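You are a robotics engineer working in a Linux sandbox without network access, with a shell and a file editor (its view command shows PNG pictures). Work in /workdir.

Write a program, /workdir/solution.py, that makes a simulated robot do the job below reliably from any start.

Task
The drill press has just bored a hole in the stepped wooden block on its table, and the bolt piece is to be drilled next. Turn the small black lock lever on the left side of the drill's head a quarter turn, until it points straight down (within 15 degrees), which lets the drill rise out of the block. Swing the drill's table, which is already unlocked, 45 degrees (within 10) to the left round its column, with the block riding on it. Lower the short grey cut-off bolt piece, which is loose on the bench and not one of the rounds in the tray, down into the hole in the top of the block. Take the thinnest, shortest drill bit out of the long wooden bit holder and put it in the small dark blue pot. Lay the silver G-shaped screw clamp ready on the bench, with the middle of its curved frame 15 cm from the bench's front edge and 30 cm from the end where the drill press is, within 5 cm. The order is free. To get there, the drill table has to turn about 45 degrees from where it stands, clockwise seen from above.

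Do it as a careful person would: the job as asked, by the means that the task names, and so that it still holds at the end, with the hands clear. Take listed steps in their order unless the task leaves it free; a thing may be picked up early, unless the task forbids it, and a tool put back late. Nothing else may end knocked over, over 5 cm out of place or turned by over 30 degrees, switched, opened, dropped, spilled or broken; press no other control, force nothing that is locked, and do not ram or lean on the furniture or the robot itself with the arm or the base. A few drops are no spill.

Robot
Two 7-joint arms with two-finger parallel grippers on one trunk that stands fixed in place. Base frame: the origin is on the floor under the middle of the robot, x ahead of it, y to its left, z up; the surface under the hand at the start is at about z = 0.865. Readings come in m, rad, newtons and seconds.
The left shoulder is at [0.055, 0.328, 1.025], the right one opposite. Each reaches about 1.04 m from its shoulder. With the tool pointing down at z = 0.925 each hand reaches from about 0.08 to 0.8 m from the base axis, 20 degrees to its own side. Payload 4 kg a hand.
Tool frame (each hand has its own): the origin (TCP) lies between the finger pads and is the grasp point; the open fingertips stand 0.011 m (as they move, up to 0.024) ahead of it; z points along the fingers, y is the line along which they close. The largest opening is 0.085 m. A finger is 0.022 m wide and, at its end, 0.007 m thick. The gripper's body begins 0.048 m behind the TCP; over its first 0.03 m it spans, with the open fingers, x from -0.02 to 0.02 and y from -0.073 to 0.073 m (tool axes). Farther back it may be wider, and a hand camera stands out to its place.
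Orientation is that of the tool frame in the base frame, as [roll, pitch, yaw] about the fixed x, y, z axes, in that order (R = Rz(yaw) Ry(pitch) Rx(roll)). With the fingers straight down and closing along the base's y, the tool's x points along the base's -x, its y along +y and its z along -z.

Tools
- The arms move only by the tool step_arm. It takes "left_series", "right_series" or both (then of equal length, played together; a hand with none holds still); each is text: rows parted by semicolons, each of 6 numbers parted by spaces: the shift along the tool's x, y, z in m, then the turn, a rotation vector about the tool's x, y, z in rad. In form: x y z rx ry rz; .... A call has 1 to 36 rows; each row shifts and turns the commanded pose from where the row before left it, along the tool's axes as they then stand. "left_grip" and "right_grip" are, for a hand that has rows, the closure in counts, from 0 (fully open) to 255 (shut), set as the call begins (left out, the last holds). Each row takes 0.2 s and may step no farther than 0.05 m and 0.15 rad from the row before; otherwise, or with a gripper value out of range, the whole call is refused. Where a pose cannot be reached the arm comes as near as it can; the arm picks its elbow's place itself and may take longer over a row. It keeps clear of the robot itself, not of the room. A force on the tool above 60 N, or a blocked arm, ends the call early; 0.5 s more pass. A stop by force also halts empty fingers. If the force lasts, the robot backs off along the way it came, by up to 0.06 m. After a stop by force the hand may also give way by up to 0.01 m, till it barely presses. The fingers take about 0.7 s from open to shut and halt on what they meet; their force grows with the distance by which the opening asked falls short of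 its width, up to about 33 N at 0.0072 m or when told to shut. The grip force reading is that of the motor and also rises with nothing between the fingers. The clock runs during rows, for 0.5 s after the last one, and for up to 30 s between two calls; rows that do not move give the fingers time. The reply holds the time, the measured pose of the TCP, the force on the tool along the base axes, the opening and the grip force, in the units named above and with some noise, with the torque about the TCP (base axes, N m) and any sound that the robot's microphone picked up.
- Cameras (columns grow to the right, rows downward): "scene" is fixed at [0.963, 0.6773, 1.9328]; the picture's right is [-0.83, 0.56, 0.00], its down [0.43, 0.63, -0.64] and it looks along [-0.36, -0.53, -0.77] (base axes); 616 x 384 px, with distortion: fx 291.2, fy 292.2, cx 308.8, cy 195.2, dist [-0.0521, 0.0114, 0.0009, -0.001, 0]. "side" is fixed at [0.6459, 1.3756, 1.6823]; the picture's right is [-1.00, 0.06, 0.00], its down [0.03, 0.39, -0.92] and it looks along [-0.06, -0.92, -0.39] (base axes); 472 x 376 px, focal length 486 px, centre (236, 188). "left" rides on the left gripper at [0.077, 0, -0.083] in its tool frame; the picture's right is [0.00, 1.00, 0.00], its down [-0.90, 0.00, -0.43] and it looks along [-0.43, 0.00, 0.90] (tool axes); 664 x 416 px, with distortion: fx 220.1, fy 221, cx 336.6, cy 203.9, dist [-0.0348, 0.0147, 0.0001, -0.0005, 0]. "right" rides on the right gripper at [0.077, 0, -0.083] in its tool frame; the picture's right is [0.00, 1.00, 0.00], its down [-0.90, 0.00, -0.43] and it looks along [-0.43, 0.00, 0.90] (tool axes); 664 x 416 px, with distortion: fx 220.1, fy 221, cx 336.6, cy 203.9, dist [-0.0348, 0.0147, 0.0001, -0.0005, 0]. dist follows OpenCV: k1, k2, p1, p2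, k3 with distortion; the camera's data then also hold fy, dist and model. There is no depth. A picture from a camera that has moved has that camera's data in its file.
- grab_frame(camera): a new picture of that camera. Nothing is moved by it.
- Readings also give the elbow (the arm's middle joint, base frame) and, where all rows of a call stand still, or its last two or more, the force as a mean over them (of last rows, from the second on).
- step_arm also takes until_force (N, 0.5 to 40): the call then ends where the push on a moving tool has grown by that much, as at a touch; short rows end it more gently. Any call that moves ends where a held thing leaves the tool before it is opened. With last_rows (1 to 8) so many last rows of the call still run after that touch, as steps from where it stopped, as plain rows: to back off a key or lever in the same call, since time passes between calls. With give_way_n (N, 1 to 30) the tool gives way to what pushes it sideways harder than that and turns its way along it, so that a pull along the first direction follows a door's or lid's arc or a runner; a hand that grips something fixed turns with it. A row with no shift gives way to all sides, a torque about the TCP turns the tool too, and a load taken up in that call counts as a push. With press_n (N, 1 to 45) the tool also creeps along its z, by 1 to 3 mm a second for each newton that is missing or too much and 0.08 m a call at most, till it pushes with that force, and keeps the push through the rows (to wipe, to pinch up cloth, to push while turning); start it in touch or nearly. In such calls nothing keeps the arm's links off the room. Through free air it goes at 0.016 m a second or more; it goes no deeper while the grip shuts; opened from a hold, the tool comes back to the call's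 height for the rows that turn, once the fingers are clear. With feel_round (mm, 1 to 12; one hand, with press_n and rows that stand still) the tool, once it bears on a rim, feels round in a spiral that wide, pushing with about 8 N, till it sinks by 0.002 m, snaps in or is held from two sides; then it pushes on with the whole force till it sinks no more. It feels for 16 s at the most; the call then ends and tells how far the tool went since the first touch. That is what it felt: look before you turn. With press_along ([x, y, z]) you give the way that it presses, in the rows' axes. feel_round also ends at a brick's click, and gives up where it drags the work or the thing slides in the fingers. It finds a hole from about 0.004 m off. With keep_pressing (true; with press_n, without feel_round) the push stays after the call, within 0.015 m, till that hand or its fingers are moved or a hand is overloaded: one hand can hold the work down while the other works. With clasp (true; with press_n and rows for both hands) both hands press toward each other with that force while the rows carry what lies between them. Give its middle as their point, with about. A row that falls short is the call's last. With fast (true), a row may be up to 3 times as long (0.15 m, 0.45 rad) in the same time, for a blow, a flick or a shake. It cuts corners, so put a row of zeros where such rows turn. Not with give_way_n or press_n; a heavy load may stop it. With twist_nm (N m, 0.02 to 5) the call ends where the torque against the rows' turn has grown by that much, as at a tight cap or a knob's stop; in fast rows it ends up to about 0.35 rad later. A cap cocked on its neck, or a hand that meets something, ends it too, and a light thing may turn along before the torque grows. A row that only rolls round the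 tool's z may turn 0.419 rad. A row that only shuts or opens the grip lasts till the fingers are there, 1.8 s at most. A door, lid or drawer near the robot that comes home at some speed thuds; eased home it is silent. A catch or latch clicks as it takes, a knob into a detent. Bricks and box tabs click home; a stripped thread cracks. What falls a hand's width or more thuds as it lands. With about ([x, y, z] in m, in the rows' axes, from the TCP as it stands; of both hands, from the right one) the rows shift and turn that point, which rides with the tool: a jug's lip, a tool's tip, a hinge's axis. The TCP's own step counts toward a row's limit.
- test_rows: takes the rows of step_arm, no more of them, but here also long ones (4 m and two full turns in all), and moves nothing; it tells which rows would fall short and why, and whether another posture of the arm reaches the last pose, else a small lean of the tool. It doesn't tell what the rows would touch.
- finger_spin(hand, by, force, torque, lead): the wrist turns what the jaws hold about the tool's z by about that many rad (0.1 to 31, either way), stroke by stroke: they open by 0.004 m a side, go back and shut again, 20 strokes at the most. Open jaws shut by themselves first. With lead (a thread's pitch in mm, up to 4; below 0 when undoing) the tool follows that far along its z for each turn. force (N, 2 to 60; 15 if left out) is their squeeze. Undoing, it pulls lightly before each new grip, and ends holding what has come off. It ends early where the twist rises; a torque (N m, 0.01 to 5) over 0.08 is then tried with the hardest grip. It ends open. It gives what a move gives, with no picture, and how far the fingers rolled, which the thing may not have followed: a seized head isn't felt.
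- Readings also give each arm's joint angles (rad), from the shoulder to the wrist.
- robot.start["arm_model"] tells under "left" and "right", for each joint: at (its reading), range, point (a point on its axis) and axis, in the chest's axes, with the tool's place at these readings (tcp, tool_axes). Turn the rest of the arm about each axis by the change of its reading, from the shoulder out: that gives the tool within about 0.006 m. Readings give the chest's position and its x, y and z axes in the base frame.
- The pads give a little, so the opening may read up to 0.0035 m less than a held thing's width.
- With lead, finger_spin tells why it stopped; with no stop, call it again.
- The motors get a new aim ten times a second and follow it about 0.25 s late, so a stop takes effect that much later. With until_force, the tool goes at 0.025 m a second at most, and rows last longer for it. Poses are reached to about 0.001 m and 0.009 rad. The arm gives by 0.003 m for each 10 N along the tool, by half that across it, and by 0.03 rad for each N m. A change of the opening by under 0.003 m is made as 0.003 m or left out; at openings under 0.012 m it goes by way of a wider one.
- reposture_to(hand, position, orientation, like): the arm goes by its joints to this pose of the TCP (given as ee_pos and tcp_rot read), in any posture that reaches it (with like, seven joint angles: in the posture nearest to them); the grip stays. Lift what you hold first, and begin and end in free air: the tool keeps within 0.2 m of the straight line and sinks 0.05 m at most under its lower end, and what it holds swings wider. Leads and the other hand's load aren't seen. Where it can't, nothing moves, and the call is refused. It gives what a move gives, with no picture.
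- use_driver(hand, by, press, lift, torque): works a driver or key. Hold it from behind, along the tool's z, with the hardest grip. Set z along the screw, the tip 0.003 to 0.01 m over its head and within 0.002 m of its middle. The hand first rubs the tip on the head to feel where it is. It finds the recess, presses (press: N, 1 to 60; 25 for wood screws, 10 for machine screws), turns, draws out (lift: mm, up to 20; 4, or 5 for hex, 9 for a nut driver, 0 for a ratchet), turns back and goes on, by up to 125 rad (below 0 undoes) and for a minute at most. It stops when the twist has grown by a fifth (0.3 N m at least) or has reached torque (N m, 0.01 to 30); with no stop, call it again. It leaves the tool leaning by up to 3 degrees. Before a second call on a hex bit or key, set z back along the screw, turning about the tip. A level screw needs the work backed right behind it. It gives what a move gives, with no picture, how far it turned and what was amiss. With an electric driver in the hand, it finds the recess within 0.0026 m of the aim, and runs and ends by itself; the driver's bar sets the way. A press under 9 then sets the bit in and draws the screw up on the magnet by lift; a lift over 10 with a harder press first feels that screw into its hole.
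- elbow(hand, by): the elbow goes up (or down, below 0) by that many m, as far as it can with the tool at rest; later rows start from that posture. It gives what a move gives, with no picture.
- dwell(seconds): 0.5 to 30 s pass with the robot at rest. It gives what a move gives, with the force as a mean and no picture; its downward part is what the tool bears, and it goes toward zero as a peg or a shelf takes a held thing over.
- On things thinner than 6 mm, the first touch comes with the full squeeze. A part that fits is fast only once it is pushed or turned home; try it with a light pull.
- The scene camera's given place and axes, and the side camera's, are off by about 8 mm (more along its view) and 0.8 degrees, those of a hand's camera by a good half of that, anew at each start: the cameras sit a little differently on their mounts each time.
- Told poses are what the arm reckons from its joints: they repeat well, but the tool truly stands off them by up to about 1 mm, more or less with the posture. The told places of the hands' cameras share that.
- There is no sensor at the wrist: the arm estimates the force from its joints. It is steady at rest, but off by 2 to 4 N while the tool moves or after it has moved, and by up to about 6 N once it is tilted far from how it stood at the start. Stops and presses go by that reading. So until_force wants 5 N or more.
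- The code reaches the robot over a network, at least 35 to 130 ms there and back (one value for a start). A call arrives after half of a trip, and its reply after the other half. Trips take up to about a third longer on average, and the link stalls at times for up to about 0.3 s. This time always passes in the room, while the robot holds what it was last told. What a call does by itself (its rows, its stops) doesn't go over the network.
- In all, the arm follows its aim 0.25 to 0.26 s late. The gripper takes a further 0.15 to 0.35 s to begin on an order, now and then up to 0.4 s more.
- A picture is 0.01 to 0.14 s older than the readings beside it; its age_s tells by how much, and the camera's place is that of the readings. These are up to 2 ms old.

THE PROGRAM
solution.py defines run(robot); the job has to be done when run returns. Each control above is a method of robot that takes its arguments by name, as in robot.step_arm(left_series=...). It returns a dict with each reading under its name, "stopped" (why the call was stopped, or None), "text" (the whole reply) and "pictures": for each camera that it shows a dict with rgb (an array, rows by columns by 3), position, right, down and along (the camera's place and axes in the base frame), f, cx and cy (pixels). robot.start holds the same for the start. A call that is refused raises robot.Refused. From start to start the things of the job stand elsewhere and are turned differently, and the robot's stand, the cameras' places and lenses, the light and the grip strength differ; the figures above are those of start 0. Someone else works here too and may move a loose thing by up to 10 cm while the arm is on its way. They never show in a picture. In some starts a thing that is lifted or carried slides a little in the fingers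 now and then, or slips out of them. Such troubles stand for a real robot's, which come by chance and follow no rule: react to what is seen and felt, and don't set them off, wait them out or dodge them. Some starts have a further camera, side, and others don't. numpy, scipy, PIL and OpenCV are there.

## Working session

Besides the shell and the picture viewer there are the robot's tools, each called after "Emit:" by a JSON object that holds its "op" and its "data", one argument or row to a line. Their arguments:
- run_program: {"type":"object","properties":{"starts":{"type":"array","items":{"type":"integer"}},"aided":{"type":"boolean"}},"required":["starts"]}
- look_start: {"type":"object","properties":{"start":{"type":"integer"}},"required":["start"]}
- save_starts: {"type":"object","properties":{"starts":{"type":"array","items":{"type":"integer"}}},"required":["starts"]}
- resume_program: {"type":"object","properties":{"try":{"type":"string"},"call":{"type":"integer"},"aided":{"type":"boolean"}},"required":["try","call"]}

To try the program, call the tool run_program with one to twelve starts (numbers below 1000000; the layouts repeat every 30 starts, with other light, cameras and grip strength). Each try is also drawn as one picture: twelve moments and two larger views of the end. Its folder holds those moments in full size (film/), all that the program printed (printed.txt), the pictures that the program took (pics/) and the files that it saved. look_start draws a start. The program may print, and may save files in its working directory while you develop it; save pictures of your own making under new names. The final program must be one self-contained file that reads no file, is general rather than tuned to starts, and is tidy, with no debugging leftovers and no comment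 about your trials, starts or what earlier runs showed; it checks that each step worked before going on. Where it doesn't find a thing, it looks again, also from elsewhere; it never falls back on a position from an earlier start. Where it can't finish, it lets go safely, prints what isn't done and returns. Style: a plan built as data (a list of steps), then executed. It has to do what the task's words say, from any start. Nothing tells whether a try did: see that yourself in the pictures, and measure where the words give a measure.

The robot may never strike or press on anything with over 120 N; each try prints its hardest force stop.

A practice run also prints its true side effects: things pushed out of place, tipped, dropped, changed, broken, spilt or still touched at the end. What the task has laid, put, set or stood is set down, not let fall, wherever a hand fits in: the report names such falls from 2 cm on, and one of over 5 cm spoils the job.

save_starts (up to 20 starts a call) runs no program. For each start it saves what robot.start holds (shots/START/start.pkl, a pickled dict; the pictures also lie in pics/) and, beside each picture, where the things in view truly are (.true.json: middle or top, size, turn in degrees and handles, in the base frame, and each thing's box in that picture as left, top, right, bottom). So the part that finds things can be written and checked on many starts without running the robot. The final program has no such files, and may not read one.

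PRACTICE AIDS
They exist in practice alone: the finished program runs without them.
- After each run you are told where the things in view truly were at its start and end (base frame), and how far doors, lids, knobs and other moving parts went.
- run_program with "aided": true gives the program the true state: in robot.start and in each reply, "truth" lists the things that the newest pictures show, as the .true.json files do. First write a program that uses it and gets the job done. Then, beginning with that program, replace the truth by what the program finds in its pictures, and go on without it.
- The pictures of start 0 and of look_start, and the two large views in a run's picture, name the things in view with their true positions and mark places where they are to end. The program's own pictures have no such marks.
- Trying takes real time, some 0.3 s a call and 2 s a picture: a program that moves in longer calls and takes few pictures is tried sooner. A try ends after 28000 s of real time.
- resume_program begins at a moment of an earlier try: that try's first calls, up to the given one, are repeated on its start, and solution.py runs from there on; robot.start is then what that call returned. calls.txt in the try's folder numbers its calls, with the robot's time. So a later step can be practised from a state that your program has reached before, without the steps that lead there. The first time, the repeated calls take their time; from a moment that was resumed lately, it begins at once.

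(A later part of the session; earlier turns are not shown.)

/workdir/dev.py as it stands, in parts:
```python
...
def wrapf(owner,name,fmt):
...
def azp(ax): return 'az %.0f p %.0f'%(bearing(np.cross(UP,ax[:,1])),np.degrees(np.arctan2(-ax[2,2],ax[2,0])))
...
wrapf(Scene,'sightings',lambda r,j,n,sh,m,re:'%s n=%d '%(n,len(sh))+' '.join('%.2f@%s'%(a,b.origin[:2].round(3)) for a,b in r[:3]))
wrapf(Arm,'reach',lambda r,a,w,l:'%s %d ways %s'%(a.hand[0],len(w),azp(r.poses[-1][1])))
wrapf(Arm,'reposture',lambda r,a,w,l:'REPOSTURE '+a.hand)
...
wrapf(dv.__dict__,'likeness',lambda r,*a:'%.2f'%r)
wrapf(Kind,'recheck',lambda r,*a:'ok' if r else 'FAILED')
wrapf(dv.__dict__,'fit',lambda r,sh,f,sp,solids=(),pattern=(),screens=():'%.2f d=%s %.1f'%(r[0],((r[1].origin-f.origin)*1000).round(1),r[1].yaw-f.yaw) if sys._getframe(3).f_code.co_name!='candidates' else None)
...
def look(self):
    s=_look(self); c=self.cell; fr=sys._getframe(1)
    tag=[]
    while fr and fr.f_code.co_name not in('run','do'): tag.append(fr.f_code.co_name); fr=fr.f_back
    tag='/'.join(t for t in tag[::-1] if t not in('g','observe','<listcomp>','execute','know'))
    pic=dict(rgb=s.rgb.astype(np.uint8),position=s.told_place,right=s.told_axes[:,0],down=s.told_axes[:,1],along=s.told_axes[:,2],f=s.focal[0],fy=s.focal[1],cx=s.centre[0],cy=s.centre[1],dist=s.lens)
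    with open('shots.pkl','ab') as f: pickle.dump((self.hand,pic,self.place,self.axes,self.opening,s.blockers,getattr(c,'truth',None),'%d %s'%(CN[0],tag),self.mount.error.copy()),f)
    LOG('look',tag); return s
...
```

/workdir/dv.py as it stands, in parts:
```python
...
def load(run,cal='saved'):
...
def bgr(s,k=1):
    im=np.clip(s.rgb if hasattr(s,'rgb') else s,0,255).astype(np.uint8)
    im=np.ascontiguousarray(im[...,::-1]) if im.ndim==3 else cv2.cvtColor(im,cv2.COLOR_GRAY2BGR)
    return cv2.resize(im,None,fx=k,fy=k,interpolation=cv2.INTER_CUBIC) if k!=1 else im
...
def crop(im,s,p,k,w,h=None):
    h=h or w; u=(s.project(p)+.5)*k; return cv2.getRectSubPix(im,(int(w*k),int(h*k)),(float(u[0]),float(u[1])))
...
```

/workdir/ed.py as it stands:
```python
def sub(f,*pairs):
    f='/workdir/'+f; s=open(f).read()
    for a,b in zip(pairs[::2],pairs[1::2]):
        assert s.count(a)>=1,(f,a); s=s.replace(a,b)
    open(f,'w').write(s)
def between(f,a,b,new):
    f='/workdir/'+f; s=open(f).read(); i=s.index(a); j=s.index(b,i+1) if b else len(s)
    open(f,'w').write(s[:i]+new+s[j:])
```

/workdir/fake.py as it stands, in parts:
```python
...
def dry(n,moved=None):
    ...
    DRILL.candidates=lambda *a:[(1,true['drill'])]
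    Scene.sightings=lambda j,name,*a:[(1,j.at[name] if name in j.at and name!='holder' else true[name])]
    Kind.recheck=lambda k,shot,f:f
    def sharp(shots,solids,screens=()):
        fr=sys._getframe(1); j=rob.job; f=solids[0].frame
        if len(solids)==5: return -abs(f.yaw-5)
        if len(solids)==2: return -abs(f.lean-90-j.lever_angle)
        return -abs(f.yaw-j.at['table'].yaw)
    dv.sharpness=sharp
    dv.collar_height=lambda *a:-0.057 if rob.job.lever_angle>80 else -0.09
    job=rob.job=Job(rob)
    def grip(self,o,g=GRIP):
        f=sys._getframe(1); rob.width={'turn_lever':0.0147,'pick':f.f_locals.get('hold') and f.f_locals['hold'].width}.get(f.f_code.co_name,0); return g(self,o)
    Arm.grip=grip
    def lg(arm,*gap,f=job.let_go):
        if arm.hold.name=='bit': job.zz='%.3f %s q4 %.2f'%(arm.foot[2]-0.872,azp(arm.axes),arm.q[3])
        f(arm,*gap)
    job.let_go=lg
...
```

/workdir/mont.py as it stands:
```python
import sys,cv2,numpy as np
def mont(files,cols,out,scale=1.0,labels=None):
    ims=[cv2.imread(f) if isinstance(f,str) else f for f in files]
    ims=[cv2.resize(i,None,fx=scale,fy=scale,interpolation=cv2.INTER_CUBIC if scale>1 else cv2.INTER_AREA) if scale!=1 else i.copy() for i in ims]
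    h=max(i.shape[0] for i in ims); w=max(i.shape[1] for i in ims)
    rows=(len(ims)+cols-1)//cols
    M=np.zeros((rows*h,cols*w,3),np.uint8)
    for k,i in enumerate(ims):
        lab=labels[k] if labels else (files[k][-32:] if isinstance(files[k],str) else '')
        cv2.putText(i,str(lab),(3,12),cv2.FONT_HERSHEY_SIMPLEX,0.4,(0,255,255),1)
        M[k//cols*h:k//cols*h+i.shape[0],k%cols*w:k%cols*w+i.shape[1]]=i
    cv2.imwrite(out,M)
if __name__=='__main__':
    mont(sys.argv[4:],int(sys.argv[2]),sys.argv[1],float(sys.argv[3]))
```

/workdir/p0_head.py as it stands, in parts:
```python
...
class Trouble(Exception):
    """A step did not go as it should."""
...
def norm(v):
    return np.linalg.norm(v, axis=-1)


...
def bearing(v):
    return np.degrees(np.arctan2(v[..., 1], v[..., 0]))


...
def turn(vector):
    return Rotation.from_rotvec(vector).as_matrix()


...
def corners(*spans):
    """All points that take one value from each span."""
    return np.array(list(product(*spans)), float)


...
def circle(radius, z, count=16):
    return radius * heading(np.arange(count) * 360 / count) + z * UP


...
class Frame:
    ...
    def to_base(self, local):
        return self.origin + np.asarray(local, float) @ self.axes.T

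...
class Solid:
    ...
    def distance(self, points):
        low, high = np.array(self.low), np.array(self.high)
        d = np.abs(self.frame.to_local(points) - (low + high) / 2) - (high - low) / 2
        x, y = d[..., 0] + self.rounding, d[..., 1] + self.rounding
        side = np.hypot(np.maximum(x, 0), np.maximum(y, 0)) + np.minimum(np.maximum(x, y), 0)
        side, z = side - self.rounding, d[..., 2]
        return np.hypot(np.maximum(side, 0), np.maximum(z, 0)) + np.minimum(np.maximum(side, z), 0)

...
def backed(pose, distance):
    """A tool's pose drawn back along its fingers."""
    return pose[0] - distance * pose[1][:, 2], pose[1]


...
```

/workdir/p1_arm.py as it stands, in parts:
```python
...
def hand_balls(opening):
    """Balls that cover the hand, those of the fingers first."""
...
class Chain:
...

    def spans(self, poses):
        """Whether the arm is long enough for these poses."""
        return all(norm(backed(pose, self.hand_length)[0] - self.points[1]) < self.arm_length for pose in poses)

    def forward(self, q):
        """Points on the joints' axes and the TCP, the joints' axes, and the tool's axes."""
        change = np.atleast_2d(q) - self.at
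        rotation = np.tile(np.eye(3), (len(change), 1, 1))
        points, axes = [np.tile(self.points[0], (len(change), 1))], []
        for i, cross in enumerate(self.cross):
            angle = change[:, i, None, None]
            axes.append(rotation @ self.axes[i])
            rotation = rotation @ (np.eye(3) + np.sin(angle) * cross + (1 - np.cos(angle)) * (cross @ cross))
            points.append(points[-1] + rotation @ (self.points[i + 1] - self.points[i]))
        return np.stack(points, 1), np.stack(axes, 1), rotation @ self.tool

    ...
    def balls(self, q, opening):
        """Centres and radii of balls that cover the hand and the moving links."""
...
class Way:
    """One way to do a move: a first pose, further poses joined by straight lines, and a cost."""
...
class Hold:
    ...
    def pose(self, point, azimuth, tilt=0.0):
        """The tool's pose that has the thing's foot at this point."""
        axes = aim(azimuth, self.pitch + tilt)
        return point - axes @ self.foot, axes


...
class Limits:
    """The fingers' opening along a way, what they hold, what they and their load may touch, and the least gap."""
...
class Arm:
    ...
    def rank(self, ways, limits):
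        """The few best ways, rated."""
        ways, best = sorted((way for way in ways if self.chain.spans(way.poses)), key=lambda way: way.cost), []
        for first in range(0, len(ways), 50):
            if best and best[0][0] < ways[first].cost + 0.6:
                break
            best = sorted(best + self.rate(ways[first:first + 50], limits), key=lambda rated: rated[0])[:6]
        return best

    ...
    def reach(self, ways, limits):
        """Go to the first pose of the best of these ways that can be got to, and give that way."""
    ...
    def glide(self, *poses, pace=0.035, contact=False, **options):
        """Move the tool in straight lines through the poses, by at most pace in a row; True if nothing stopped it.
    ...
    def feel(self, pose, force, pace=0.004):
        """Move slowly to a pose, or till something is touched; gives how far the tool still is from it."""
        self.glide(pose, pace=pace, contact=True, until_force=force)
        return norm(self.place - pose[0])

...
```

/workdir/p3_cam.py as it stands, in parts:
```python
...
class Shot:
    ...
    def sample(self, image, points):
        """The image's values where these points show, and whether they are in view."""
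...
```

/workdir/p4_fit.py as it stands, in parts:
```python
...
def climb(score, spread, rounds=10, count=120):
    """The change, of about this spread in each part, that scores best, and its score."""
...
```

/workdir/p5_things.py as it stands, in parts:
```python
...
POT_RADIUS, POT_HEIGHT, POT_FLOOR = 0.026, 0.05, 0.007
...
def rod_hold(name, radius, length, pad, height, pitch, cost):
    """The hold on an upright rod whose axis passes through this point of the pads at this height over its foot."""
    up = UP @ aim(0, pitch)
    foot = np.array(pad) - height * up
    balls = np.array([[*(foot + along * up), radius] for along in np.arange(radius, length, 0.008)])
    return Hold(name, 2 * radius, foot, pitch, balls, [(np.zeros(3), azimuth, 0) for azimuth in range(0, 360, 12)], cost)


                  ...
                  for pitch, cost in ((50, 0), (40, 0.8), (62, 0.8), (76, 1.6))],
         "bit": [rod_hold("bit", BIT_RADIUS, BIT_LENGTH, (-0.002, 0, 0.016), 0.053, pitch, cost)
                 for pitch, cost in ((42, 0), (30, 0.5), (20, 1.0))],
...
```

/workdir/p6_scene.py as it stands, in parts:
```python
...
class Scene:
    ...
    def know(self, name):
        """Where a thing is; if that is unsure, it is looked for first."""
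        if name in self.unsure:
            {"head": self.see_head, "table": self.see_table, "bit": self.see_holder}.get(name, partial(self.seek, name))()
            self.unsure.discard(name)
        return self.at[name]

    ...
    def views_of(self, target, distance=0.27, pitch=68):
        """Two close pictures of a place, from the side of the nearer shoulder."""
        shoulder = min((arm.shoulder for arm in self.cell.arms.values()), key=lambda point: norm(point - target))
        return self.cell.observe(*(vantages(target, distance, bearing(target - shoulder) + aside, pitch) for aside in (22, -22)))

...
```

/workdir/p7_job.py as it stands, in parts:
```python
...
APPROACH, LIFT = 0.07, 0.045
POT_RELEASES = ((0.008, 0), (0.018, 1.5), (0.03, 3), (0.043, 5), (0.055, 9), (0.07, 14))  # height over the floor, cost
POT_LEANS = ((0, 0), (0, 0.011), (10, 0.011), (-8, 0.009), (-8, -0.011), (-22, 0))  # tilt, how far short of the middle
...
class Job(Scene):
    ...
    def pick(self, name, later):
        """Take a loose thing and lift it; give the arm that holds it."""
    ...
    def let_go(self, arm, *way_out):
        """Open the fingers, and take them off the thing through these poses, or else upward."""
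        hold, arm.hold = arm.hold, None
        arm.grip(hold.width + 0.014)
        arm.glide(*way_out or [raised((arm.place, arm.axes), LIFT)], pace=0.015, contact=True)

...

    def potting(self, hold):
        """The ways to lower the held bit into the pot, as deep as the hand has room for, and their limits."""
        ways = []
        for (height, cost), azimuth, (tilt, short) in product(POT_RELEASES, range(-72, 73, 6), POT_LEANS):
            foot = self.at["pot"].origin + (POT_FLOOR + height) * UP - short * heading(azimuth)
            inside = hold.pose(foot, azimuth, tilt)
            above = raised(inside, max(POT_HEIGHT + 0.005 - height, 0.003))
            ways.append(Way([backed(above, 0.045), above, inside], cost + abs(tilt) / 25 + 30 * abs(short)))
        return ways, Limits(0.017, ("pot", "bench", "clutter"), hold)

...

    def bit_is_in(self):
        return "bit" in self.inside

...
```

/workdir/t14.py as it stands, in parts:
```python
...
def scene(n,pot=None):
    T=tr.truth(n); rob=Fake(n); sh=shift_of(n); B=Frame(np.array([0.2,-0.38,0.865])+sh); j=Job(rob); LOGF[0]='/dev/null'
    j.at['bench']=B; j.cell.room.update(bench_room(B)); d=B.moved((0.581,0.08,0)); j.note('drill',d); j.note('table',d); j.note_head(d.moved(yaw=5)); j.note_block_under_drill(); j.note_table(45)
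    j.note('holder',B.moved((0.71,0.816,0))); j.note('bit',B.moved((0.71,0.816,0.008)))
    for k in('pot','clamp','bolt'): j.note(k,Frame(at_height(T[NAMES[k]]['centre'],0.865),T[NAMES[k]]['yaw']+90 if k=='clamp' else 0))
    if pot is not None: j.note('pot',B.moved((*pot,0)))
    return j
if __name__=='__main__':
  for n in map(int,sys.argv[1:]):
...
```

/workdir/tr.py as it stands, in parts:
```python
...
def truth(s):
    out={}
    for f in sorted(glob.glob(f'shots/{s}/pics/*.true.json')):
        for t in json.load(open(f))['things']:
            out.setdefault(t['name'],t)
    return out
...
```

```bash
cd /workdir && sed -n '/===== put the bit/,/===== lay/p' runs/016_start26/log.txt | grep -v "  note\|  fit" | cut -c1-190 | tail -32; echo; sed -n '/===== put the bit/,/TROUBLE/p' runs/016_start7/log.txt | grep -v "  note" | cut -c1-170 | sed -n '28,70p'
```

```text
[166 286s]   HELD bit [-20.   0.  30.] vs foot [-5.  3. 29.] tilt 172 yaw 25.0 w 0.0029 T 
[166 286s]   reach l 900 ways az -30 p 34 cpu1.0
[167 287s]   HELD bit [-19.   0.  30.] vs foot [-5.  3. 30.] tilt 172 yaw 25.0 w 0.0029 T 
[168 287s]   HELD bit [-19.   0.  30.] vs foot [-5.  3. 30.] tilt 172 yaw 25.0 w 0.0029 T 
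[168 287s] look move_bit/is_still_there
[168 287s]   likeness 1.00 cpu0.0
[168 287s]   recheck ok cpu0.0
[169 289s]   HELD bit [-20.  -0.  30.] vs foot [-5.  3. 29.] tilt 172 yaw 25.0 w 0.0029 T 
[169 289s] step l [0.9858 0.0826 0.9921] F [0.3 0.9 2.5] w 0.0029 f39   
[170 289s]   HELD bit [-20.  -0.  30.] vs foot [-5.  3. 29.] tilt 172 yaw 25.0 w 0.0029 T 
[171 290s]   HELD bit [-19.  -0.  30.] vs foot [-5.  3. 30.] tilt 172 yaw 25.0 w 0.0029 T 
[171 290s] step l [0.9854 0.0837 0.9896] F [0.  1.1 3.1] w 0.0029 f39 {'until_force': 6}  
[172 290s]   HELD bit [-19.   0.  29.] vs foot [-6.  3. 31.] tilt 172 yaw 25.0 w 0.0029 T 
[173 292s]   HELD bit [-19.  -0.  29.] vs foot [-5.  3. 30.] tilt 172 yaw 25.0 w 0.0029 T 
[174 292s]   HELD bit [-19.  -0.  29.] vs foot [-5.  3. 30.] tilt 172 yaw 25.0 w 0.0029 T 
[174 292s] look move_bit/is_still_there
[174 292s]   likeness 0.82 cpu0.0
[174 292s]   recheck ok cpu0.0
[175 294s]   MOVED bit [0.997 0.077 0.957] -> [0.999 0.076 0.897] tilt 155 yaw 19.0
[175 294s] step l [0.9851 0.0835 0.9894] F [-0.4 -0.3  3.2] w 0.0167 f0 {'left_grip': 204}  
[176 296s] step l [0.954  0.1029 1.0171] F [-0.4  1.2  1.9] w 0.0167 f0   
[178 297s] look move_bit
[179 300s] step l [0.9216 0.1167 1.0273] F [ 1.  -0.4  3. ] w 0.0167 f0   
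[180 302s] step l [0.9217 0.1155 1.0255] F [ 0.  -0.1  1.4] w 0.0167 f0   
[180 302s]   reach l 112 ways az -28 p 48 cpu0.5
[181 303s] step l [0.9216 0.1154 1.0258] F [ 0.2 -0.2  1.4] w 0.0847 f0 {'left_grip': 0}  
[183 304s] look move_bit/views_of
[184 307s] step l [0.8863 0.1634 1.0486] F [-0.3  0.4  3.4] w 0.0847 f0   
[185 308s] step l [0.8858 0.1639 1.047 ] F [-0.9 -1.3  2.7] w 0.0847 f0   
[185 308s]   reach l 112 ways az -37 p 36 cpu0.1
[187 309s] look move_bit/views_of
[187 309s] ===== lay the clamp ready

[157 284s] step l [0.8355 0.3865 0.971 ] F [1.7 0.6 2.3] w 0.0253 f0   
[157 284s]   reach l 30 ways az -0 p 30 cpu0.9
[159 285s] look move_bit/pick/is_still_there
[159 285s]   fit 0.42 d=[ 1.7 -0.8  0. ] 0.0 cpu0.1
[159 285s]   recheck ok cpu0.1
[160 290s] step l [0.8993 0.3846 0.9361] F [1.2 1.8 1.5] w 0.0253 f0 {'until_force': 9}  
[162 292s] look move_bit/pick/is_still_there
[162 292s]   fit 0.38 d=[-0.3 -0.1  0. ] 0.0 cpu0.1
[162 292s]   recheck ok cpu0.1
[163 294s] step l [0.8991 0.3849 0.9363] F [1.3 1.6 1.3] w 0.0029 f33 {'left_grip': 255}  
[164 296s]   HELD bit [-23.  -1.  26.] vs foot [-2.  1. 31.] tilt 179 yaw 30.0 w 0.0029 T 
[164 296s] step l [0.9001 0.3843 0.9816] F [2.2 1.3 0.1] w 0.0029 f33   
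[165 296s]   HELD bit [-23.  -1.  26.] vs foot [-2.  1. 31.] tilt 179 yaw 30.0 w 0.0029 T 
[166 300s]   HELD bit [-23.   0.  26.] vs foot [-2. -1. 31.] tilt 179 yaw 31.0 w 0.0029 T 
[166 300s] step l [0.6604 0.3694 1.0617] F [0.5 0.9 1.3] w 0.0029 f33   
[167 300s]   HELD bit [-23.   0.  26.] vs foot [-2. -1. 31.] tilt 179 yaw 31.0 w 0.0029 T 
[168 309s]   HELD bit [-24.  -1.  27.] vs foot [-17.   2.  24.] tilt 147 yaw 29.0 w 0.0029 T 
[168 309s] repo l [0.6694 0.2651 1.4225] F [1.7 2.6 3.8] w 0.0029 f33   
[169 309s]   HELD bit [-24.  -1.  27.] vs foot [-17.   2.  24.] tilt 147 yaw 29.0 w 0.0029 T 
[170 311s]   HELD bit [-25.  -1.  27.] vs foot [-2.  1. 29.] tilt 179 yaw 29.0 w 0.0029 T 
[170 311s] repo l [0.7147 0.1455 1.1107] F [ 2.2 -0.2  1.5] w 0.0029 f32   
[171 311s]   HELD bit [-25.  -1.  27.] vs foot [-2.  1. 29.] tilt 179 yaw 29.0 w 0.0029 T 
[171 311s]   reposture REPOSTURE left cpu0.6
[172 315s]   HELD bit [-25.  -1.  27.] vs foot [-1.  1. 28.] tilt 179 yaw 29.0 w 0.0029 T 
[172 315s] step l [0.9467 0.0804 1.0302] F [1.5 2.  1.3] w 0.0029 f33   
[173 315s]   HELD bit [-25.  -1.  27.] vs foot [-2.  1. 28.] tilt 179 yaw 29.0 w 0.0029 T 
[174 316s]   HELD bit [-24.  -0.  27.] vs foot [-1.  0. 29.] tilt 179 yaw 29.0 w 0.0029 T 
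[174 316s] step l [0.9458 0.0815 1.0298] F [1.8 1.8 1. ] w 0.0029 f33   
[175 316s]   HELD bit [-24.  -0.  27.] vs foot [-1.  0. 29.] tilt 179 yaw 29.0 w 0.0029 T 
[175 316s]   reach l 900 ways az 0 p 30 cpu3.5
[176 317s]   HELD bit [-25.  -1.  27.] vs foot [-1.  1. 28.] tilt 179 yaw 29.0 w 0.0029 T 
[177 317s]   HELD bit [-25.  -1.  27.] vs foot [-1.  1. 28.] tilt 179 yaw 29.0 w 0.0029 T 
[177 317s] look move_bit/is_still_there
[177 317s]   fit 0.21 d=[20.3 -5.1  0. ] 0.0 cpu0.0
[177 317s]   fit 0.31 d=[-10.4   2.4   0. ] 0.0 cpu0.0
[177 317s]   likeness 0.41 cpu0.0
[177 317s]   recheck FAILED cpu0.0
[178 319s]   HELD bit [-24.  -0.  28.] vs foot [ 8. -1. 27.] tilt 163 yaw 22.0 w 0.0029 T 
[178 319s] step l [0.8759 0.0979 1.0718] F [0.7 0.5 0.3] w 0.0029 f33   
[179 319s]   HELD bit [-24.  -0.  28.] vs foot [ 8. -1. 27.] tilt 163 yaw 22.0 w 0.0029 T 
[180 320s]   HELD bit [-24.  -0.  27.] vs foot [ 7. -1. 28.] tilt 163 yaw 22.0 w 0.0029 T 
[180 320s] step l [0.8747 0.0984 1.0722] F [1.  0.  1.2] w 0.0029 f33   
[181 320s]   HELD bit [-24.  -0.  27.] vs foot [ 7. -1. 28.] tilt 163 yaw 22.0 w 0.0029 T 
```

```bash
cd /workdir && cat > sh.py <<'EOF'
"""python sh.py RUN TAGPART [cols scale first last] -> v/a.png"""
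from dv import *
run,tag=sys.argv[1:3]; cols=int(sys.argv[3]) if len(sys.argv)>3 else 3; sc=float(sys.argv[4]) if len(sys.argv)>4 else 0.7
S=[s for s in load(run) if tag in s.tag]
if len(sys.argv)>5: S=S[int(sys.argv[5]):int(sys.argv[6])]
mont([bgr(s) for s in S],cols,'/workdir/v/a.png',sc,[s.tag[:50] for s in S])
EOF
python sh.py 016_start7 move_bit 3 0.8 0 12; grep -c . runs/016_start7/log.txt; grep -h "MOVED\|TROUBLE\|FAILED\|CRASH\|REFUSED" runs/016_start{0,18,26}/log.txt | cut -c1-150
```

```text
654
[115 216s]   MOVED block [ 0.652 -0.311  1.009] -> [ 0.673 -0.228  1.009] tilt None yaw -128.0
[116 217s]   MOVED block [ 0.673 -0.228  1.009] -> [ 0.682 -0.216  1.009] tilt None yaw -135.0
[155 268s]   MOVED bolt [ 0.681 -0.218  1.032] -> [ 0.681 -0.218  1.023] tilt 0 yaw -8.0
[211 349s]   MOVED bit [0.851 0.048 0.91 ] -> [0.853 0.049 0.9  ] tilt 176 yaw 21.0
[212 351s]   MOVED bit [0.853 0.049 0.9  ] -> [0.854 0.061 0.897] tilt 155 yaw 18.0
[85 172s]   MOVED block [ 0.752 -0.361  1.009] -> [ 0.771 -0.28   1.009] tilt None yaw -127.0
[86 174s]   MOVED block [ 0.771 -0.28   1.009] -> [ 0.781 -0.267  1.009] tilt None yaw -134.0
[125 223s]   MOVED bolt [ 0.777 -0.267  1.033] -> [ 0.777 -0.267  1.023] tilt 0 yaw 54.0
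[179 302s]   MOVED bit [0.747 0.07  0.91 ] -> [0.747 0.07  0.9  ] tilt 180 yaw -17.0
[84 169s]   MOVED block [ 0.652 -0.461  1.009] -> [ 0.672 -0.379  1.009] tilt None yaw -128.0
[85 170s]   MOVED block [ 0.672 -0.379  1.009] -> [ 0.682 -0.366  1.009] tilt None yaw -135.0
[120 218s]   MOVED bolt [ 0.682 -0.366  1.034] -> [ 0.682 -0.366  1.023] tilt 0 yaw 123.0
[175 294s]   MOVED bit [0.997 0.077 0.957] -> [0.999 0.076 0.897] tilt 155 yaw 19.0
```

View /workdir/v/a.png

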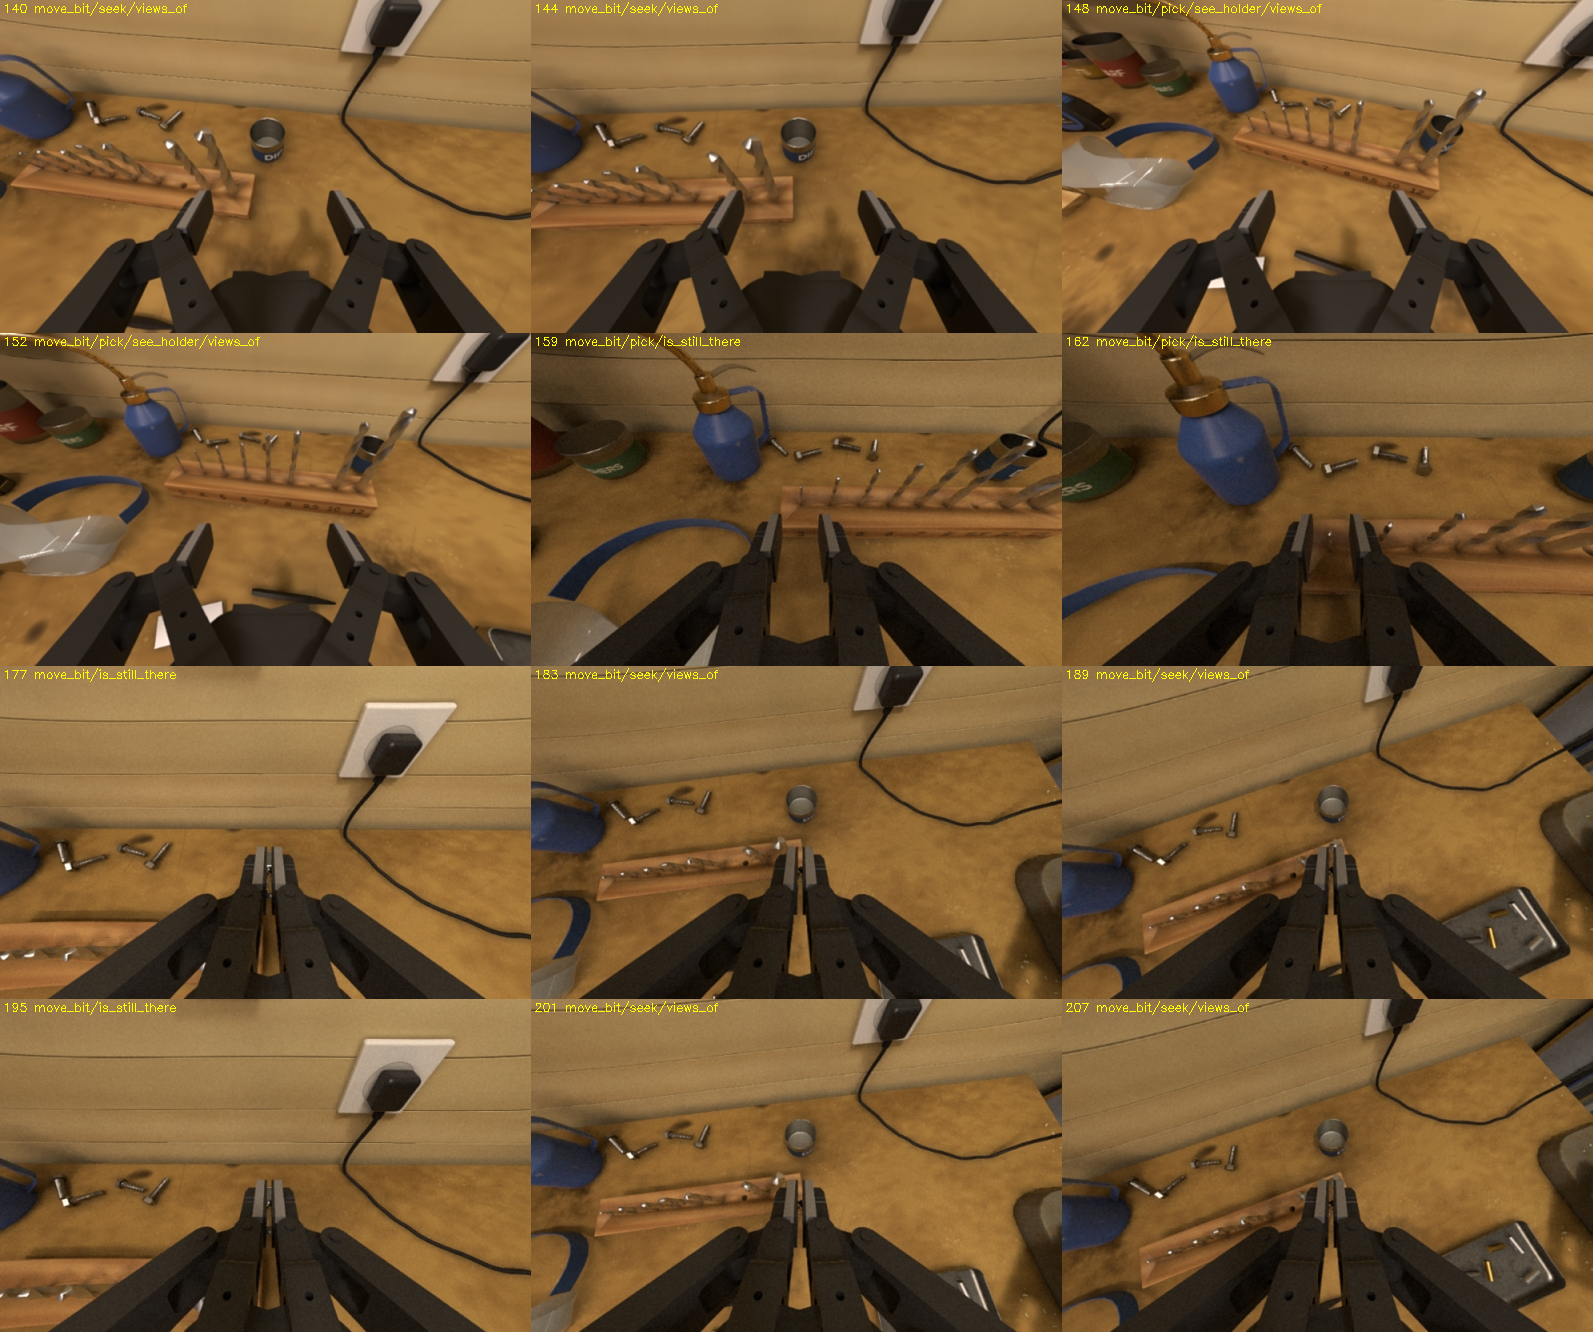

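```bash
cd /workdir && cat > t15.py <<'EOF'
from t14 import *
def opt(j,a,hold,slack=0.004,margin=0.004,maxtilt=35,backballs=True):
    pot=j.at['pot'].origin; balls=hand_balls(0.017)
    if not backballs: balls=balls[:-4]
    solids=j.solids('holder','wall'); clutter=j.solids('clutter')[0]
    up=UP@aim(0,hold.pitch); fc=corners((-0.011,0.011),(-0.016,0.016),(0.024,-0.02))
    def parts(v):
        R=turn(np.c_[v[:,1:3],np.zeros(len(v))])@turn(v[:,:1]*UP)@aim(0,hold.pitch)
        foot=pot+v[:,3:6]; P=foot-R@hold.foot; u=R@up
        C=P[:,None]+balls[:,:3]@np.swapaxes(R,1,2)
        gap=np.min([(s.distance(C)-balls[:,3]).min(1) for s in solids]+[(clutter.distance(C[:,6:])-balls[6:,3]).min(1)],0)
        cross=v[:,3:6]+u*np.maximum(POT_HEIGHT-v[:,5],0)[:,None]/u[:,2:]
        low=(P[:,None]+fc@np.swapaxes(R,1,2))[...,2].min(1)-pot[2]
        w=norm(P-a.chain.hand_length*R[:,:,2]-a.shoulder)
        viol=np.c_[margin-gap,norm(cross[:,:2])-0.017,norm(v[:,3:5])-0.017,POT_HEIGHT+0.002-low,w-a.chain.arm_length+slack,0.013-v[:,5],(np.degrees(np.arccos(u[:,2]))-maxtilt)/1000]
        fall=foot[:,2]+u[:,2]*0.0305-0.897
        return fall,viol,R,u
    def score(d): f,viol,_,_=parts(d+x0); return -f-20*np.maximum(viol,0).sum(1)
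    best=None
    for az in (-0.7,-0.3,0.1,0.3):
        x0=np.array([az,0,0,0,0,0.04]); d,s=climb(score,(0.2,0.25,0.25,0.008,0.008,0.02),25,300)
        if best is None or s>best[0]: best=(s,d+x0)
    f,viol,R,u=parts(best[1][None]); z=R[0][:,2]
    return 'fall %.0f viol %.1f az %.0f p %.0f roll %.0f tilt %.0f'%(f[0]*1000,viol.max()*1000,bearing(z),-np.degrees(np.arcsin(z[2])),np.degrees(np.arcsin(R[0][2,1])),np.degrees(np.arccos(u[0,2])))
if __name__=='__main__':
  for n in map(int,sys.argv[1:]):
    j=scene(n); a=j.cell.arms['left']
    for pad,h in (((-0.002,0,0.016),0.053),((-0.007,0,0.020),0.053)):
        for p in (30,42,54): print(n,pad,p,opt(j,a,rod_hold("bit",BIT_RADIUS,BIT_LENGTH,pad,h,p,0)),flush=True)
    print(n,'no back balls',opt(j,a,rod_hold("bit",BIT_RADIUS,BIT_LENGTH,pad,h,42,0),backballs=False))
EOF
export OMP_NUM_THREADS=1; (python t15.py 3 7 > /tmp/a.txt 2>&1 & python t15.py 23 26 > /tmp/b.txt 2>&1; wait; cat /tmp/a.txt /tmp/b.txt)
```

```text
3 (-0.002, 0, 0.016) 30 fall 10 viol -0.0 az 10 p 15 roll -5 tilt 15
3 (-0.002, 0, 0.016) 42 fall 11 viol -0.0 az 2 p 25 roll -2 tilt 17
3 (-0.002, 0, 0.016) 54 fall 13 viol -0.0 az -1 p 33 roll -8 tilt 22
3 (-0.007, 0, 0.02) 30 fall 9 viol -0.0 az 10 p 14 roll -18 tilt 24
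3 (-0.007, 0, 0.02) 42 fall 9 viol -0.0 az 2 p 21 roll -15 tilt 25
3 (-0.007, 0, 0.02) 54 fall 8 viol 0.0 az 4 p 29 roll -11 tilt 27
3 no back balls fall 8 viol -0.0 az 12 p 16 roll -11 tilt 28
7 (-0.002, 0, 0.016) 30 fall 12 viol -0.0 az -0 p 26 roll -10 tilt 11
7 (-0.002, 0, 0.016) 42 fall 11 viol -0.0 az 20 p 17 roll 0 tilt 25
7 (-0.002, 0, 0.016) 54 fall 12 viol -0.0 az 20 p 21 roll -0 tilt 33
7 (-0.007, 0, 0.02) 30 fall 9 viol -0.0 az 18 p 14 roll -18 tilt 24
7 (-0.007, 0, 0.02) 42 fall 8 viol -0.0 az 17 p 15 roll -8 tilt 28
7 (-0.007, 0, 0.02) 54 fall 6 viol -0.0 az 20 p 20 roll -0 tilt 34
7 no back balls fall 6 viol -0.0 az 22 p 8 roll -1 tilt 34
23 (-0.002, 0, 0.016) 30 fall 38 viol -0.0 az -5 p 35 roll 9 tilt 10
23 (-0.002, 0, 0.016) 42 fall 38 viol -0.0 az -23 p 39 roll 27 tilt 28
23 (-0.002, 0, 0.016) 54 fall 38 viol -0.0 az -23 p 40 roll 26 tilt 28
23 (-0.007, 0, 0.02) 30 fall 35 viol -0.0 az -17 p 39 roll 31 tilt 35
23 (-0.007, 0, 0.02) 42 fall 31 viol -0.0 az -7 p 36 roll 11 tilt 13
23 (-0.007, 0, 0.02) 54 fall 33 viol -0.0 az -22 p 40 roll 29 tilt 30
23 no back balls fall 28 viol 0.0 az -26 p 35 roll 18 tilt 19
26 (-0.002, 0, 0.016) 30 fall 40 viol -0.0 az -2 p 34 roll 7 tilt 8
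26 (-0.002, 0, 0.016) 42 fall 37 viol -0.0 az -8 p 35 roll 11 tilt 12
26 (-0.002, 0, 0.016) 54 fall 37 viol -0.0 az -9 p 35 roll 12 tilt 21
26 (-0.007, 0, 0.02) 30 fall 31 viol -0.0 az -6 p 35 roll 10 tilt 11
26 (-0.007, 0, 0.02) 42 fall 30 viol -0.0 az -10 p 36 roll 13 tilt 14
26 (-0.007, 0, 0.02) 54 fall 31 viol -0.0 az -12 p 36 roll 16 tilt 23
26 no back balls fall 29 viol -0.0 az -9 p 35 roll 8 tilt 10
```

```bash
cd /workdir && cat > /tmp/v.py <<'EOF'
import sys; sys.path.insert(0,'/workdir')
from dv import *
ims=[];lab=[]
for n in (26,18,0):
    S=[s for s in load('016_start%d'%n) if 'move_bit' in s.tag][-5:]
    p=np.array([s.truth['dip pot']['centre'] for s in S if 'dip pot' in s.truth][0])
    for s in S: ims.append(crop(bgr(s,2),s,p+0.02*UP,2,130,110)); lab.append(s.tag[:3]+s.tag[12:])
mont(ims,5,'/workdir/v/a.png',labels=lab)
EOF
python /tmp/v.py; grep -h -A4 "look move_bit/is_still" runs/016_start{0,18,26}/log.txt | grep "fit\|likeness" | cut -c1-80 | paste - - - | cut -c1-200;  grep -h "HELD clamp" runs/016_start18/log.txt | cut -c1-150 | sed -n '1p;3p;$p';  grep -h "HELD clamp" runs/016_start0/log.txt | cut -c1-150 | sed -n '1p;3p;$p'
```

```text
[204 341s]   fit 0.38 d=[5.4 0.6 0. ] 0.0 cpu0.0	[204 341s]   fit 0.58 d=[-5.1 -0.5  0. ] 0.0 cpu0.0	[204 341s]   likeness 1.00 cpu0.0
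[210 347s]   fit 0.31 d=[ 6.1 -1.4  0. ] 0.0 cpu0.0	[210 347s]   fit 0.65 d=[-6.5  1.3  0. ] 0.0 cpu0.0	[210 347s]   likeness 0.86 cpu0.0
[172 293s]   fit 0.38 d=[ 5.3 -4.   0. ] 0.0 cpu0.0	[172 293s]   fit 0.54 d=[-4.8  3.3  0. ] 0.0 cpu0.0	[172 293s]   likeness 1.00 cpu0.0
[178 300s]   fit 0.27 d=[ 4.8 -3.2  0. ] 0.0 cpu0.0	[178 300s]   fit 0.64 d=[-5.1  3.4  0. ] 0.0 cpu0.0	[178 300s]   likeness 0.74 cpu0.0
[168 287s]   fit 0.45 d=[5.6 0.  0. ] 0.0 cpu0.0	[168 287s]   fit 0.64 d=[-5.9  0.1  0. ] 0.0 cpu0.0	[168 287s]   likeness 1.00 cpu0.0
[174 292s]   fit 0.26 d=[10.  -5.4  0. ] 0.0 cpu0.0	[174 292s]   fit 0.53 d=[-9.8  4.4  0. ] 0.0 cpu0.0	[174 292s]   likeness 0.82 cpu0.0
[209 342s]   HELD clamp [  2. -65.  39.] vs foot [  3.  -6. -12.] tilt 18 yaw -89.0 w 0.0220 T [ 0.1   0.1  -0.17]
[211 344s]   HELD clamp [  2. -65.  42.] vs foot [  2.  -6. -15.] tilt 17 yaw -90.0 w 0.0206 T [ 0.1   0.14 -0.13]
[216 348s]   HELD clamp [  3. -69.  25.] vs foot [ 3. -2.  1.] tilt 0 yaw -90.0 w 0.0192 T [ 0.12  0.25 -0.1 ]
[241 390s]   HELD clamp [-12.  37.  16.] vs foot [ -0. -11.  11.] tilt 3 yaw -90.0 w 0.0248 T [ 0.02 -0.38  0.01]
[243 392s]   HELD clamp [-12.  37.  17.] vs foot [ -0. -11.  11.] tilt 3 yaw -92.0 w 0.0248 T [-0.24 -0.42  0.04]
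[250 398s]   HELD clamp [-12.  37.  17.] vs foot [ -1. -11.  11.] tilt 0 yaw -92.0 w 0.0248 T [-0.12 -0.1   0.12]
```

View /workdir/v/a.png

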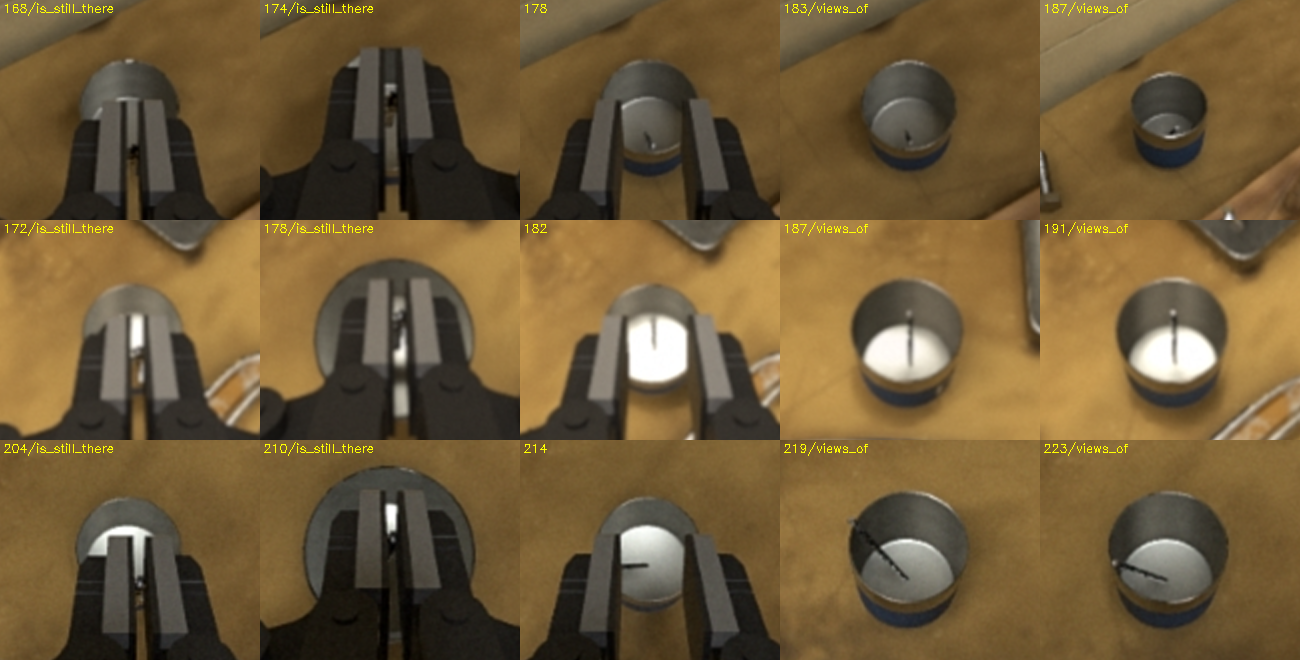

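```bash
cd /workdir && python - <<'EOF'
from ed import *
between('p7_job.py','    def potting(self, hold):','    def bit_is_in','''    def release_way(self, arm, hold, azimuth):
        """The way, with about this azimuth, that brings the held bit deepest into the pot and leaves the hand room."""
        pot, balls = self.at["pot"].origin, hand_balls(POTTING.opening)
        fingers = corners((-0.011, 0.011), (-0.016, 0.016), (0.024, -0.02))
        solids = self.solids("holder", "wall", "clutter", "clamp")

        def judge(changes):
            """Costs of turning the hand and of shifting the bit's foot from the pot's middle, and the hand's poses."""
            axes = turn(changes[:, :3]) @ aim(azimuth, hold.pitch)
            foot, shank = changes[:, 3:] + POT_HEIGHT / 2 * UP, axes @ (UP @ aim(0, hold.pitch))
            place, depth = pot + foot - axes @ hold.foot, np.maximum(POT_HEIGHT - foot[:, 2:], 0)
            aside = np.maximum(norm(foot[:, :2]), norm((foot + depth * shank / shank[:, 2:])[:, :2]))
            centres, tips = (place[:, None] + local @ np.swapaxes(axes, 1, 2) for local in (balls[:, :3], fingers))
            gap = np.min([solid.distance(centres) - balls[:, 3] for solid in solids], (0, 2))
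            slack = arm.chain.slack(place + (depth + 0.005) * UP, axes)
            height = foot[:, 2] - POT_FLOOR
            faults = np.c_[0.0055 - gap, aside - 0.017, 0.004 - slack, 0.007 - height, (0.82 - shank[:, 2]) / 10,
                           pot[2] + POT_HEIGHT + 0.003 - tips[..., 2].min(1)]
            own = 40 * height + 250 * np.maximum(height - 0.015, 0) + 40 * aside + norm(changes[:, :3])
            room = 60 * np.maximum(0.025 - gap, 0) + 40 * np.maximum(0.025 - slack, 0)
            return own + 5000 * np.maximum(faults, 0).sum(1), room, place, axes, depth

        best = climb(lambda changes: -sum(judge(changes)[:2]), (0.2, 0.2, 0.1, 0.008, 0.008, 0.015), 16, 150)[0]
        cost, _, place, axes, depth = (part[0] for part in judge(best[None]))
        above = place + (depth + 0.005) * UP, axes
        return Way([backed(above, 0.045), above, (place, axes)], cost)

    def potting(self, hold):
        """The ways to lower the held bit into the pot, and their limits."""
        arm = min(self.cell.arms.values(), key=lambda arm: norm(arm.shoulder - self.at["bit"].origin))
        azimuth = bearing(self.at["pot"].origin - arm.shoulder)
        ways = [self.release_way(arm, hold, azimuth + aside) for aside in (-45, -22, 0, 22, 45)]
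        return ways, replace(POTTING, hold=hold)

    def move_bit(self):
        self.know("pot")
        arm = self.pick("bit", self.potting)
        doubted = None
        for _ in range(4):
            pot = self.know("pot")
            before, above, inside = arm.reach(*self.potting(arm.hold)).poses
            arm.look()
            arm.glide(above, pace=0.015)
            if arm.feel(inside, 6) < 0.012 and (is_over_pot(arm.look(), pot) or doubted and norm(pot.origin - doubted.origin) < 0.005):
                self.let_go(arm, above, before)
                self.views_of(pot.origin + 0.03 * UP, 0.22)
                self.inside.add("bit")
                return
            arm.glide(above, before, pace=0.01, contact=True)
            self.unsure.add("pot")
            doubted = pot
        raise Trouble("the bit does not go into the pot")

''')
between('p7_job.py','POT_RELEASES =','SLACK =','''POTTING = Limits(0.017, ("pot", "bench", "clutter"))
''')
between('p1_arm.py','    def spans(self, poses):','    def forward(','''    def slack(self, place, axes):
        """How much farther the wrist could be from the shoulder than it is in this pose."""
        return self.arm_length - norm(place - self.hand_length * axes[..., 2] - self.points[1])

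''')
sub('p1_arm.py','''        ways, best = sorted((way for way in ways if self.chain.spans(way.poses)), key=lambda way: way.cost), []
''','''        ways = [way for way in ways if all(self.chain.slack(*pose) > 0 for pose in way.poses)]
        ways, best = sorted(ways, key=lambda way: way.cost), []
''')
sub('p5_things.py','(-0.002, 0, 0.016), 0.053, pitch, cost)','(-0.006, 0, 0.019), 0.052, pitch, cost)')
open('p6_scene.py','a').write('''

def is_over_pot(shot, pot):
    """Whether the pot's bare inside shows beside the fingers."""
    mouth = np.vstack([circle(radius, POT_HEIGHT, 48) for radius in (0.013, 0.016, 0.019, 0.022)])
    steel, seen = shot.sample(shot.steel, pot.to_base(mouth))
    return (steel * seen).sum() / (seen.sum() + 1) > 0.7
''')
sub('dev.py',"'%s %d ways %s'%(a.hand[0],len(w),azp(r.poses[-1][1])))","'%s %d ways %s cost %.1f q %s'%(a.hand[0],len(w),azp(r.poses[-1][1]),r.cost,a.q.round(1)))","wrapf(Kind,'recheck'","wrapf(dv.__dict__,'is_over_pot',lambda r,*a:str(r))\nwrapf(Kind,'recheck'")
sub('fake.py',"    dv.sharpness=sharp\n","    dv.sharpness=sharp; dv.is_over_pot=lambda *a:True\n")
EOF
export OMP_NUM_THREADS=1 OPENBLAS_NUM_THREADS=1 && (timeout 570 python fake.py 3 10 18 4 25 > /tmp/a.txt 2>&1 & timeout 570 python fake.py 7 26 23 0 28 > /tmp/b.txt 2>&1; wait; cat /tmp/a.txt /tmp/b.txt | tr -d "'" | sed 's/right/R/g;s/left/L/g'); for n in 3 7 23 26 10; do sed -n '/===== put the bit/,/===== lay/p' /tmp/fake$n.txt | grep "reach l [0-9] ways\|REPO\|best_hold\|reach l 30" | cut -c1-130; done
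```

```text
3  undone [] t 273 cpu 23 calls 142 swings 7 [bolt(R,50), bolt(R,50), bit(L,42), clamp(L,90)] foot 0.032 az -23 p 34 q4 0.54
10  undone [] t 248 cpu 21 calls 132 swings 2 [bolt(L,50), bolt(L,50), bit(L,42), clamp(L,90)] foot 0.012 az -8 p 27 q4 0.60
18  undone [] t 257 cpu 20 calls 136 swings 5 [bolt(R,50), bolt(R,50), bit(L,30), clamp(L,90)] foot 0.007 az -42 p 30 q4 1.71
4  undone [] t 310 cpu 30 calls 157 swings 5 [boltNone, bolt(R,50), bolt(R,50), bolt(R,50), bolt(R,50), bit(L,42), clamp(R,90)] foot 0.015 az -17 p 22 q4 0.56
25  undone [] t 278 cpu 25 calls 141 swings 5 [bolt(R,50), bolt(R,50), bit(L,42), clamp(L,90)] foot 0.014 az -33 p 25 q4 0.50
7  undone [] t 268 cpu 23 calls 141 swings 7 [bolt(L,50), bolt(R,50), bit(L,42), clamp(L,90)] foot 0.012 az -19 p 35 q4 0.51
26  undone [] t 262 cpu 23 calls 138 swings 5 [bolt(R,50), bolt(R,50), bit(L,42), clamp(R,90)] foot 0.046 az 2 p 32 q4 0.55
23  undone [] t 256 cpu 24 calls 135 swings 3 [bolt(R,50), bolt(R,50), bit(L,30), clamp(L,90)] foot 0.036 az 4 p 34 q4 0.35
0  undone [] t 301 cpu 30 calls 157 swings 6 [boltNone, bolt(L,50), bolt(L,50), bolt(R,50), bolt(L,50), bit(L,42), clamp(L,90)] foot 0.007 az -64 p 42 q4 0.67
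28  undone [] t 261 cpu 22 calls 137 swings 5 [bolt(R,50), bolt(R,50), bit(L,42), clamp(L,90)] foot 0.007 az -56 p 42 q4 1.06
[99 196s]   best_hold bit ('left', 42) cpu1.5
[102 199s]   reach l 30 ways az -36 p 42 cost 0.0 q [-0.7  1.3 -1.5  0.8  0.9  1.   0.6] cpu0.2
[108 212s]   reach l 5 ways az -23 p 34 cost 6.7 q [ 0.2  1.1 -0.8  0.8  1.7  0.7 -0.6] cpu0.4
[96 183s]   best_hold bit ('left', 42) cpu1.5
[99 187s]   reach l 30 ways az -36 p 42 cost 0.0 q [-0.7  1.3 -1.6  0.8  0.9  1.   0.6] cpu0.2
[105 200s]   reach l 5 ways az -19 p 35 cost 1.4 q [ 0.1  1.2 -0.9  0.7  1.6  0.7 -0.6] cpu0.6
[93 179s]   best_hold bit ('left', 30) cpu1.3
[96 182s]   reach l 30 ways az -48 p 30 cost 0.5 q [-0.4  1.  -0.2  0.9  2.1 -1.  -1.5] cpu0.3
[102 196s]   reach l 5 ways az 4 p 34 cost 6.9 q [ 0.4  1.1  0.   0.7  0.5  0.5 -0.8] cpu0.6
[95 186s]   best_hold bit ('left', 42) cpu1.3
[98 189s]   reach l 30 ways az -48 p 42 cost 0.0 q [-0.3  1.   0.   0.6  2.3 -1.1 -1.8] cpu0.2
[104 202s]   reach l 5 ways az 2 p 32 cost 10.1 q [ 0.3  1.  -0.2  0.8  0.8  0.4 -1.1] cpu0.5
[90 173s]   best_hold bit ('left', 42) cpu1.3
[93 176s]   reach l 30 ways az 0 p 42 cost 0.0 q [-0.8  1.  -0.9  1.   0.7  0.5  0. ] cpu0.2
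[99 189s]   reach l 5 ways az -8 p 27 cost 1.5 q [ 0.   1.1 -0.2  0.9  1.2  0.3 -0.7] cpu1.0
```

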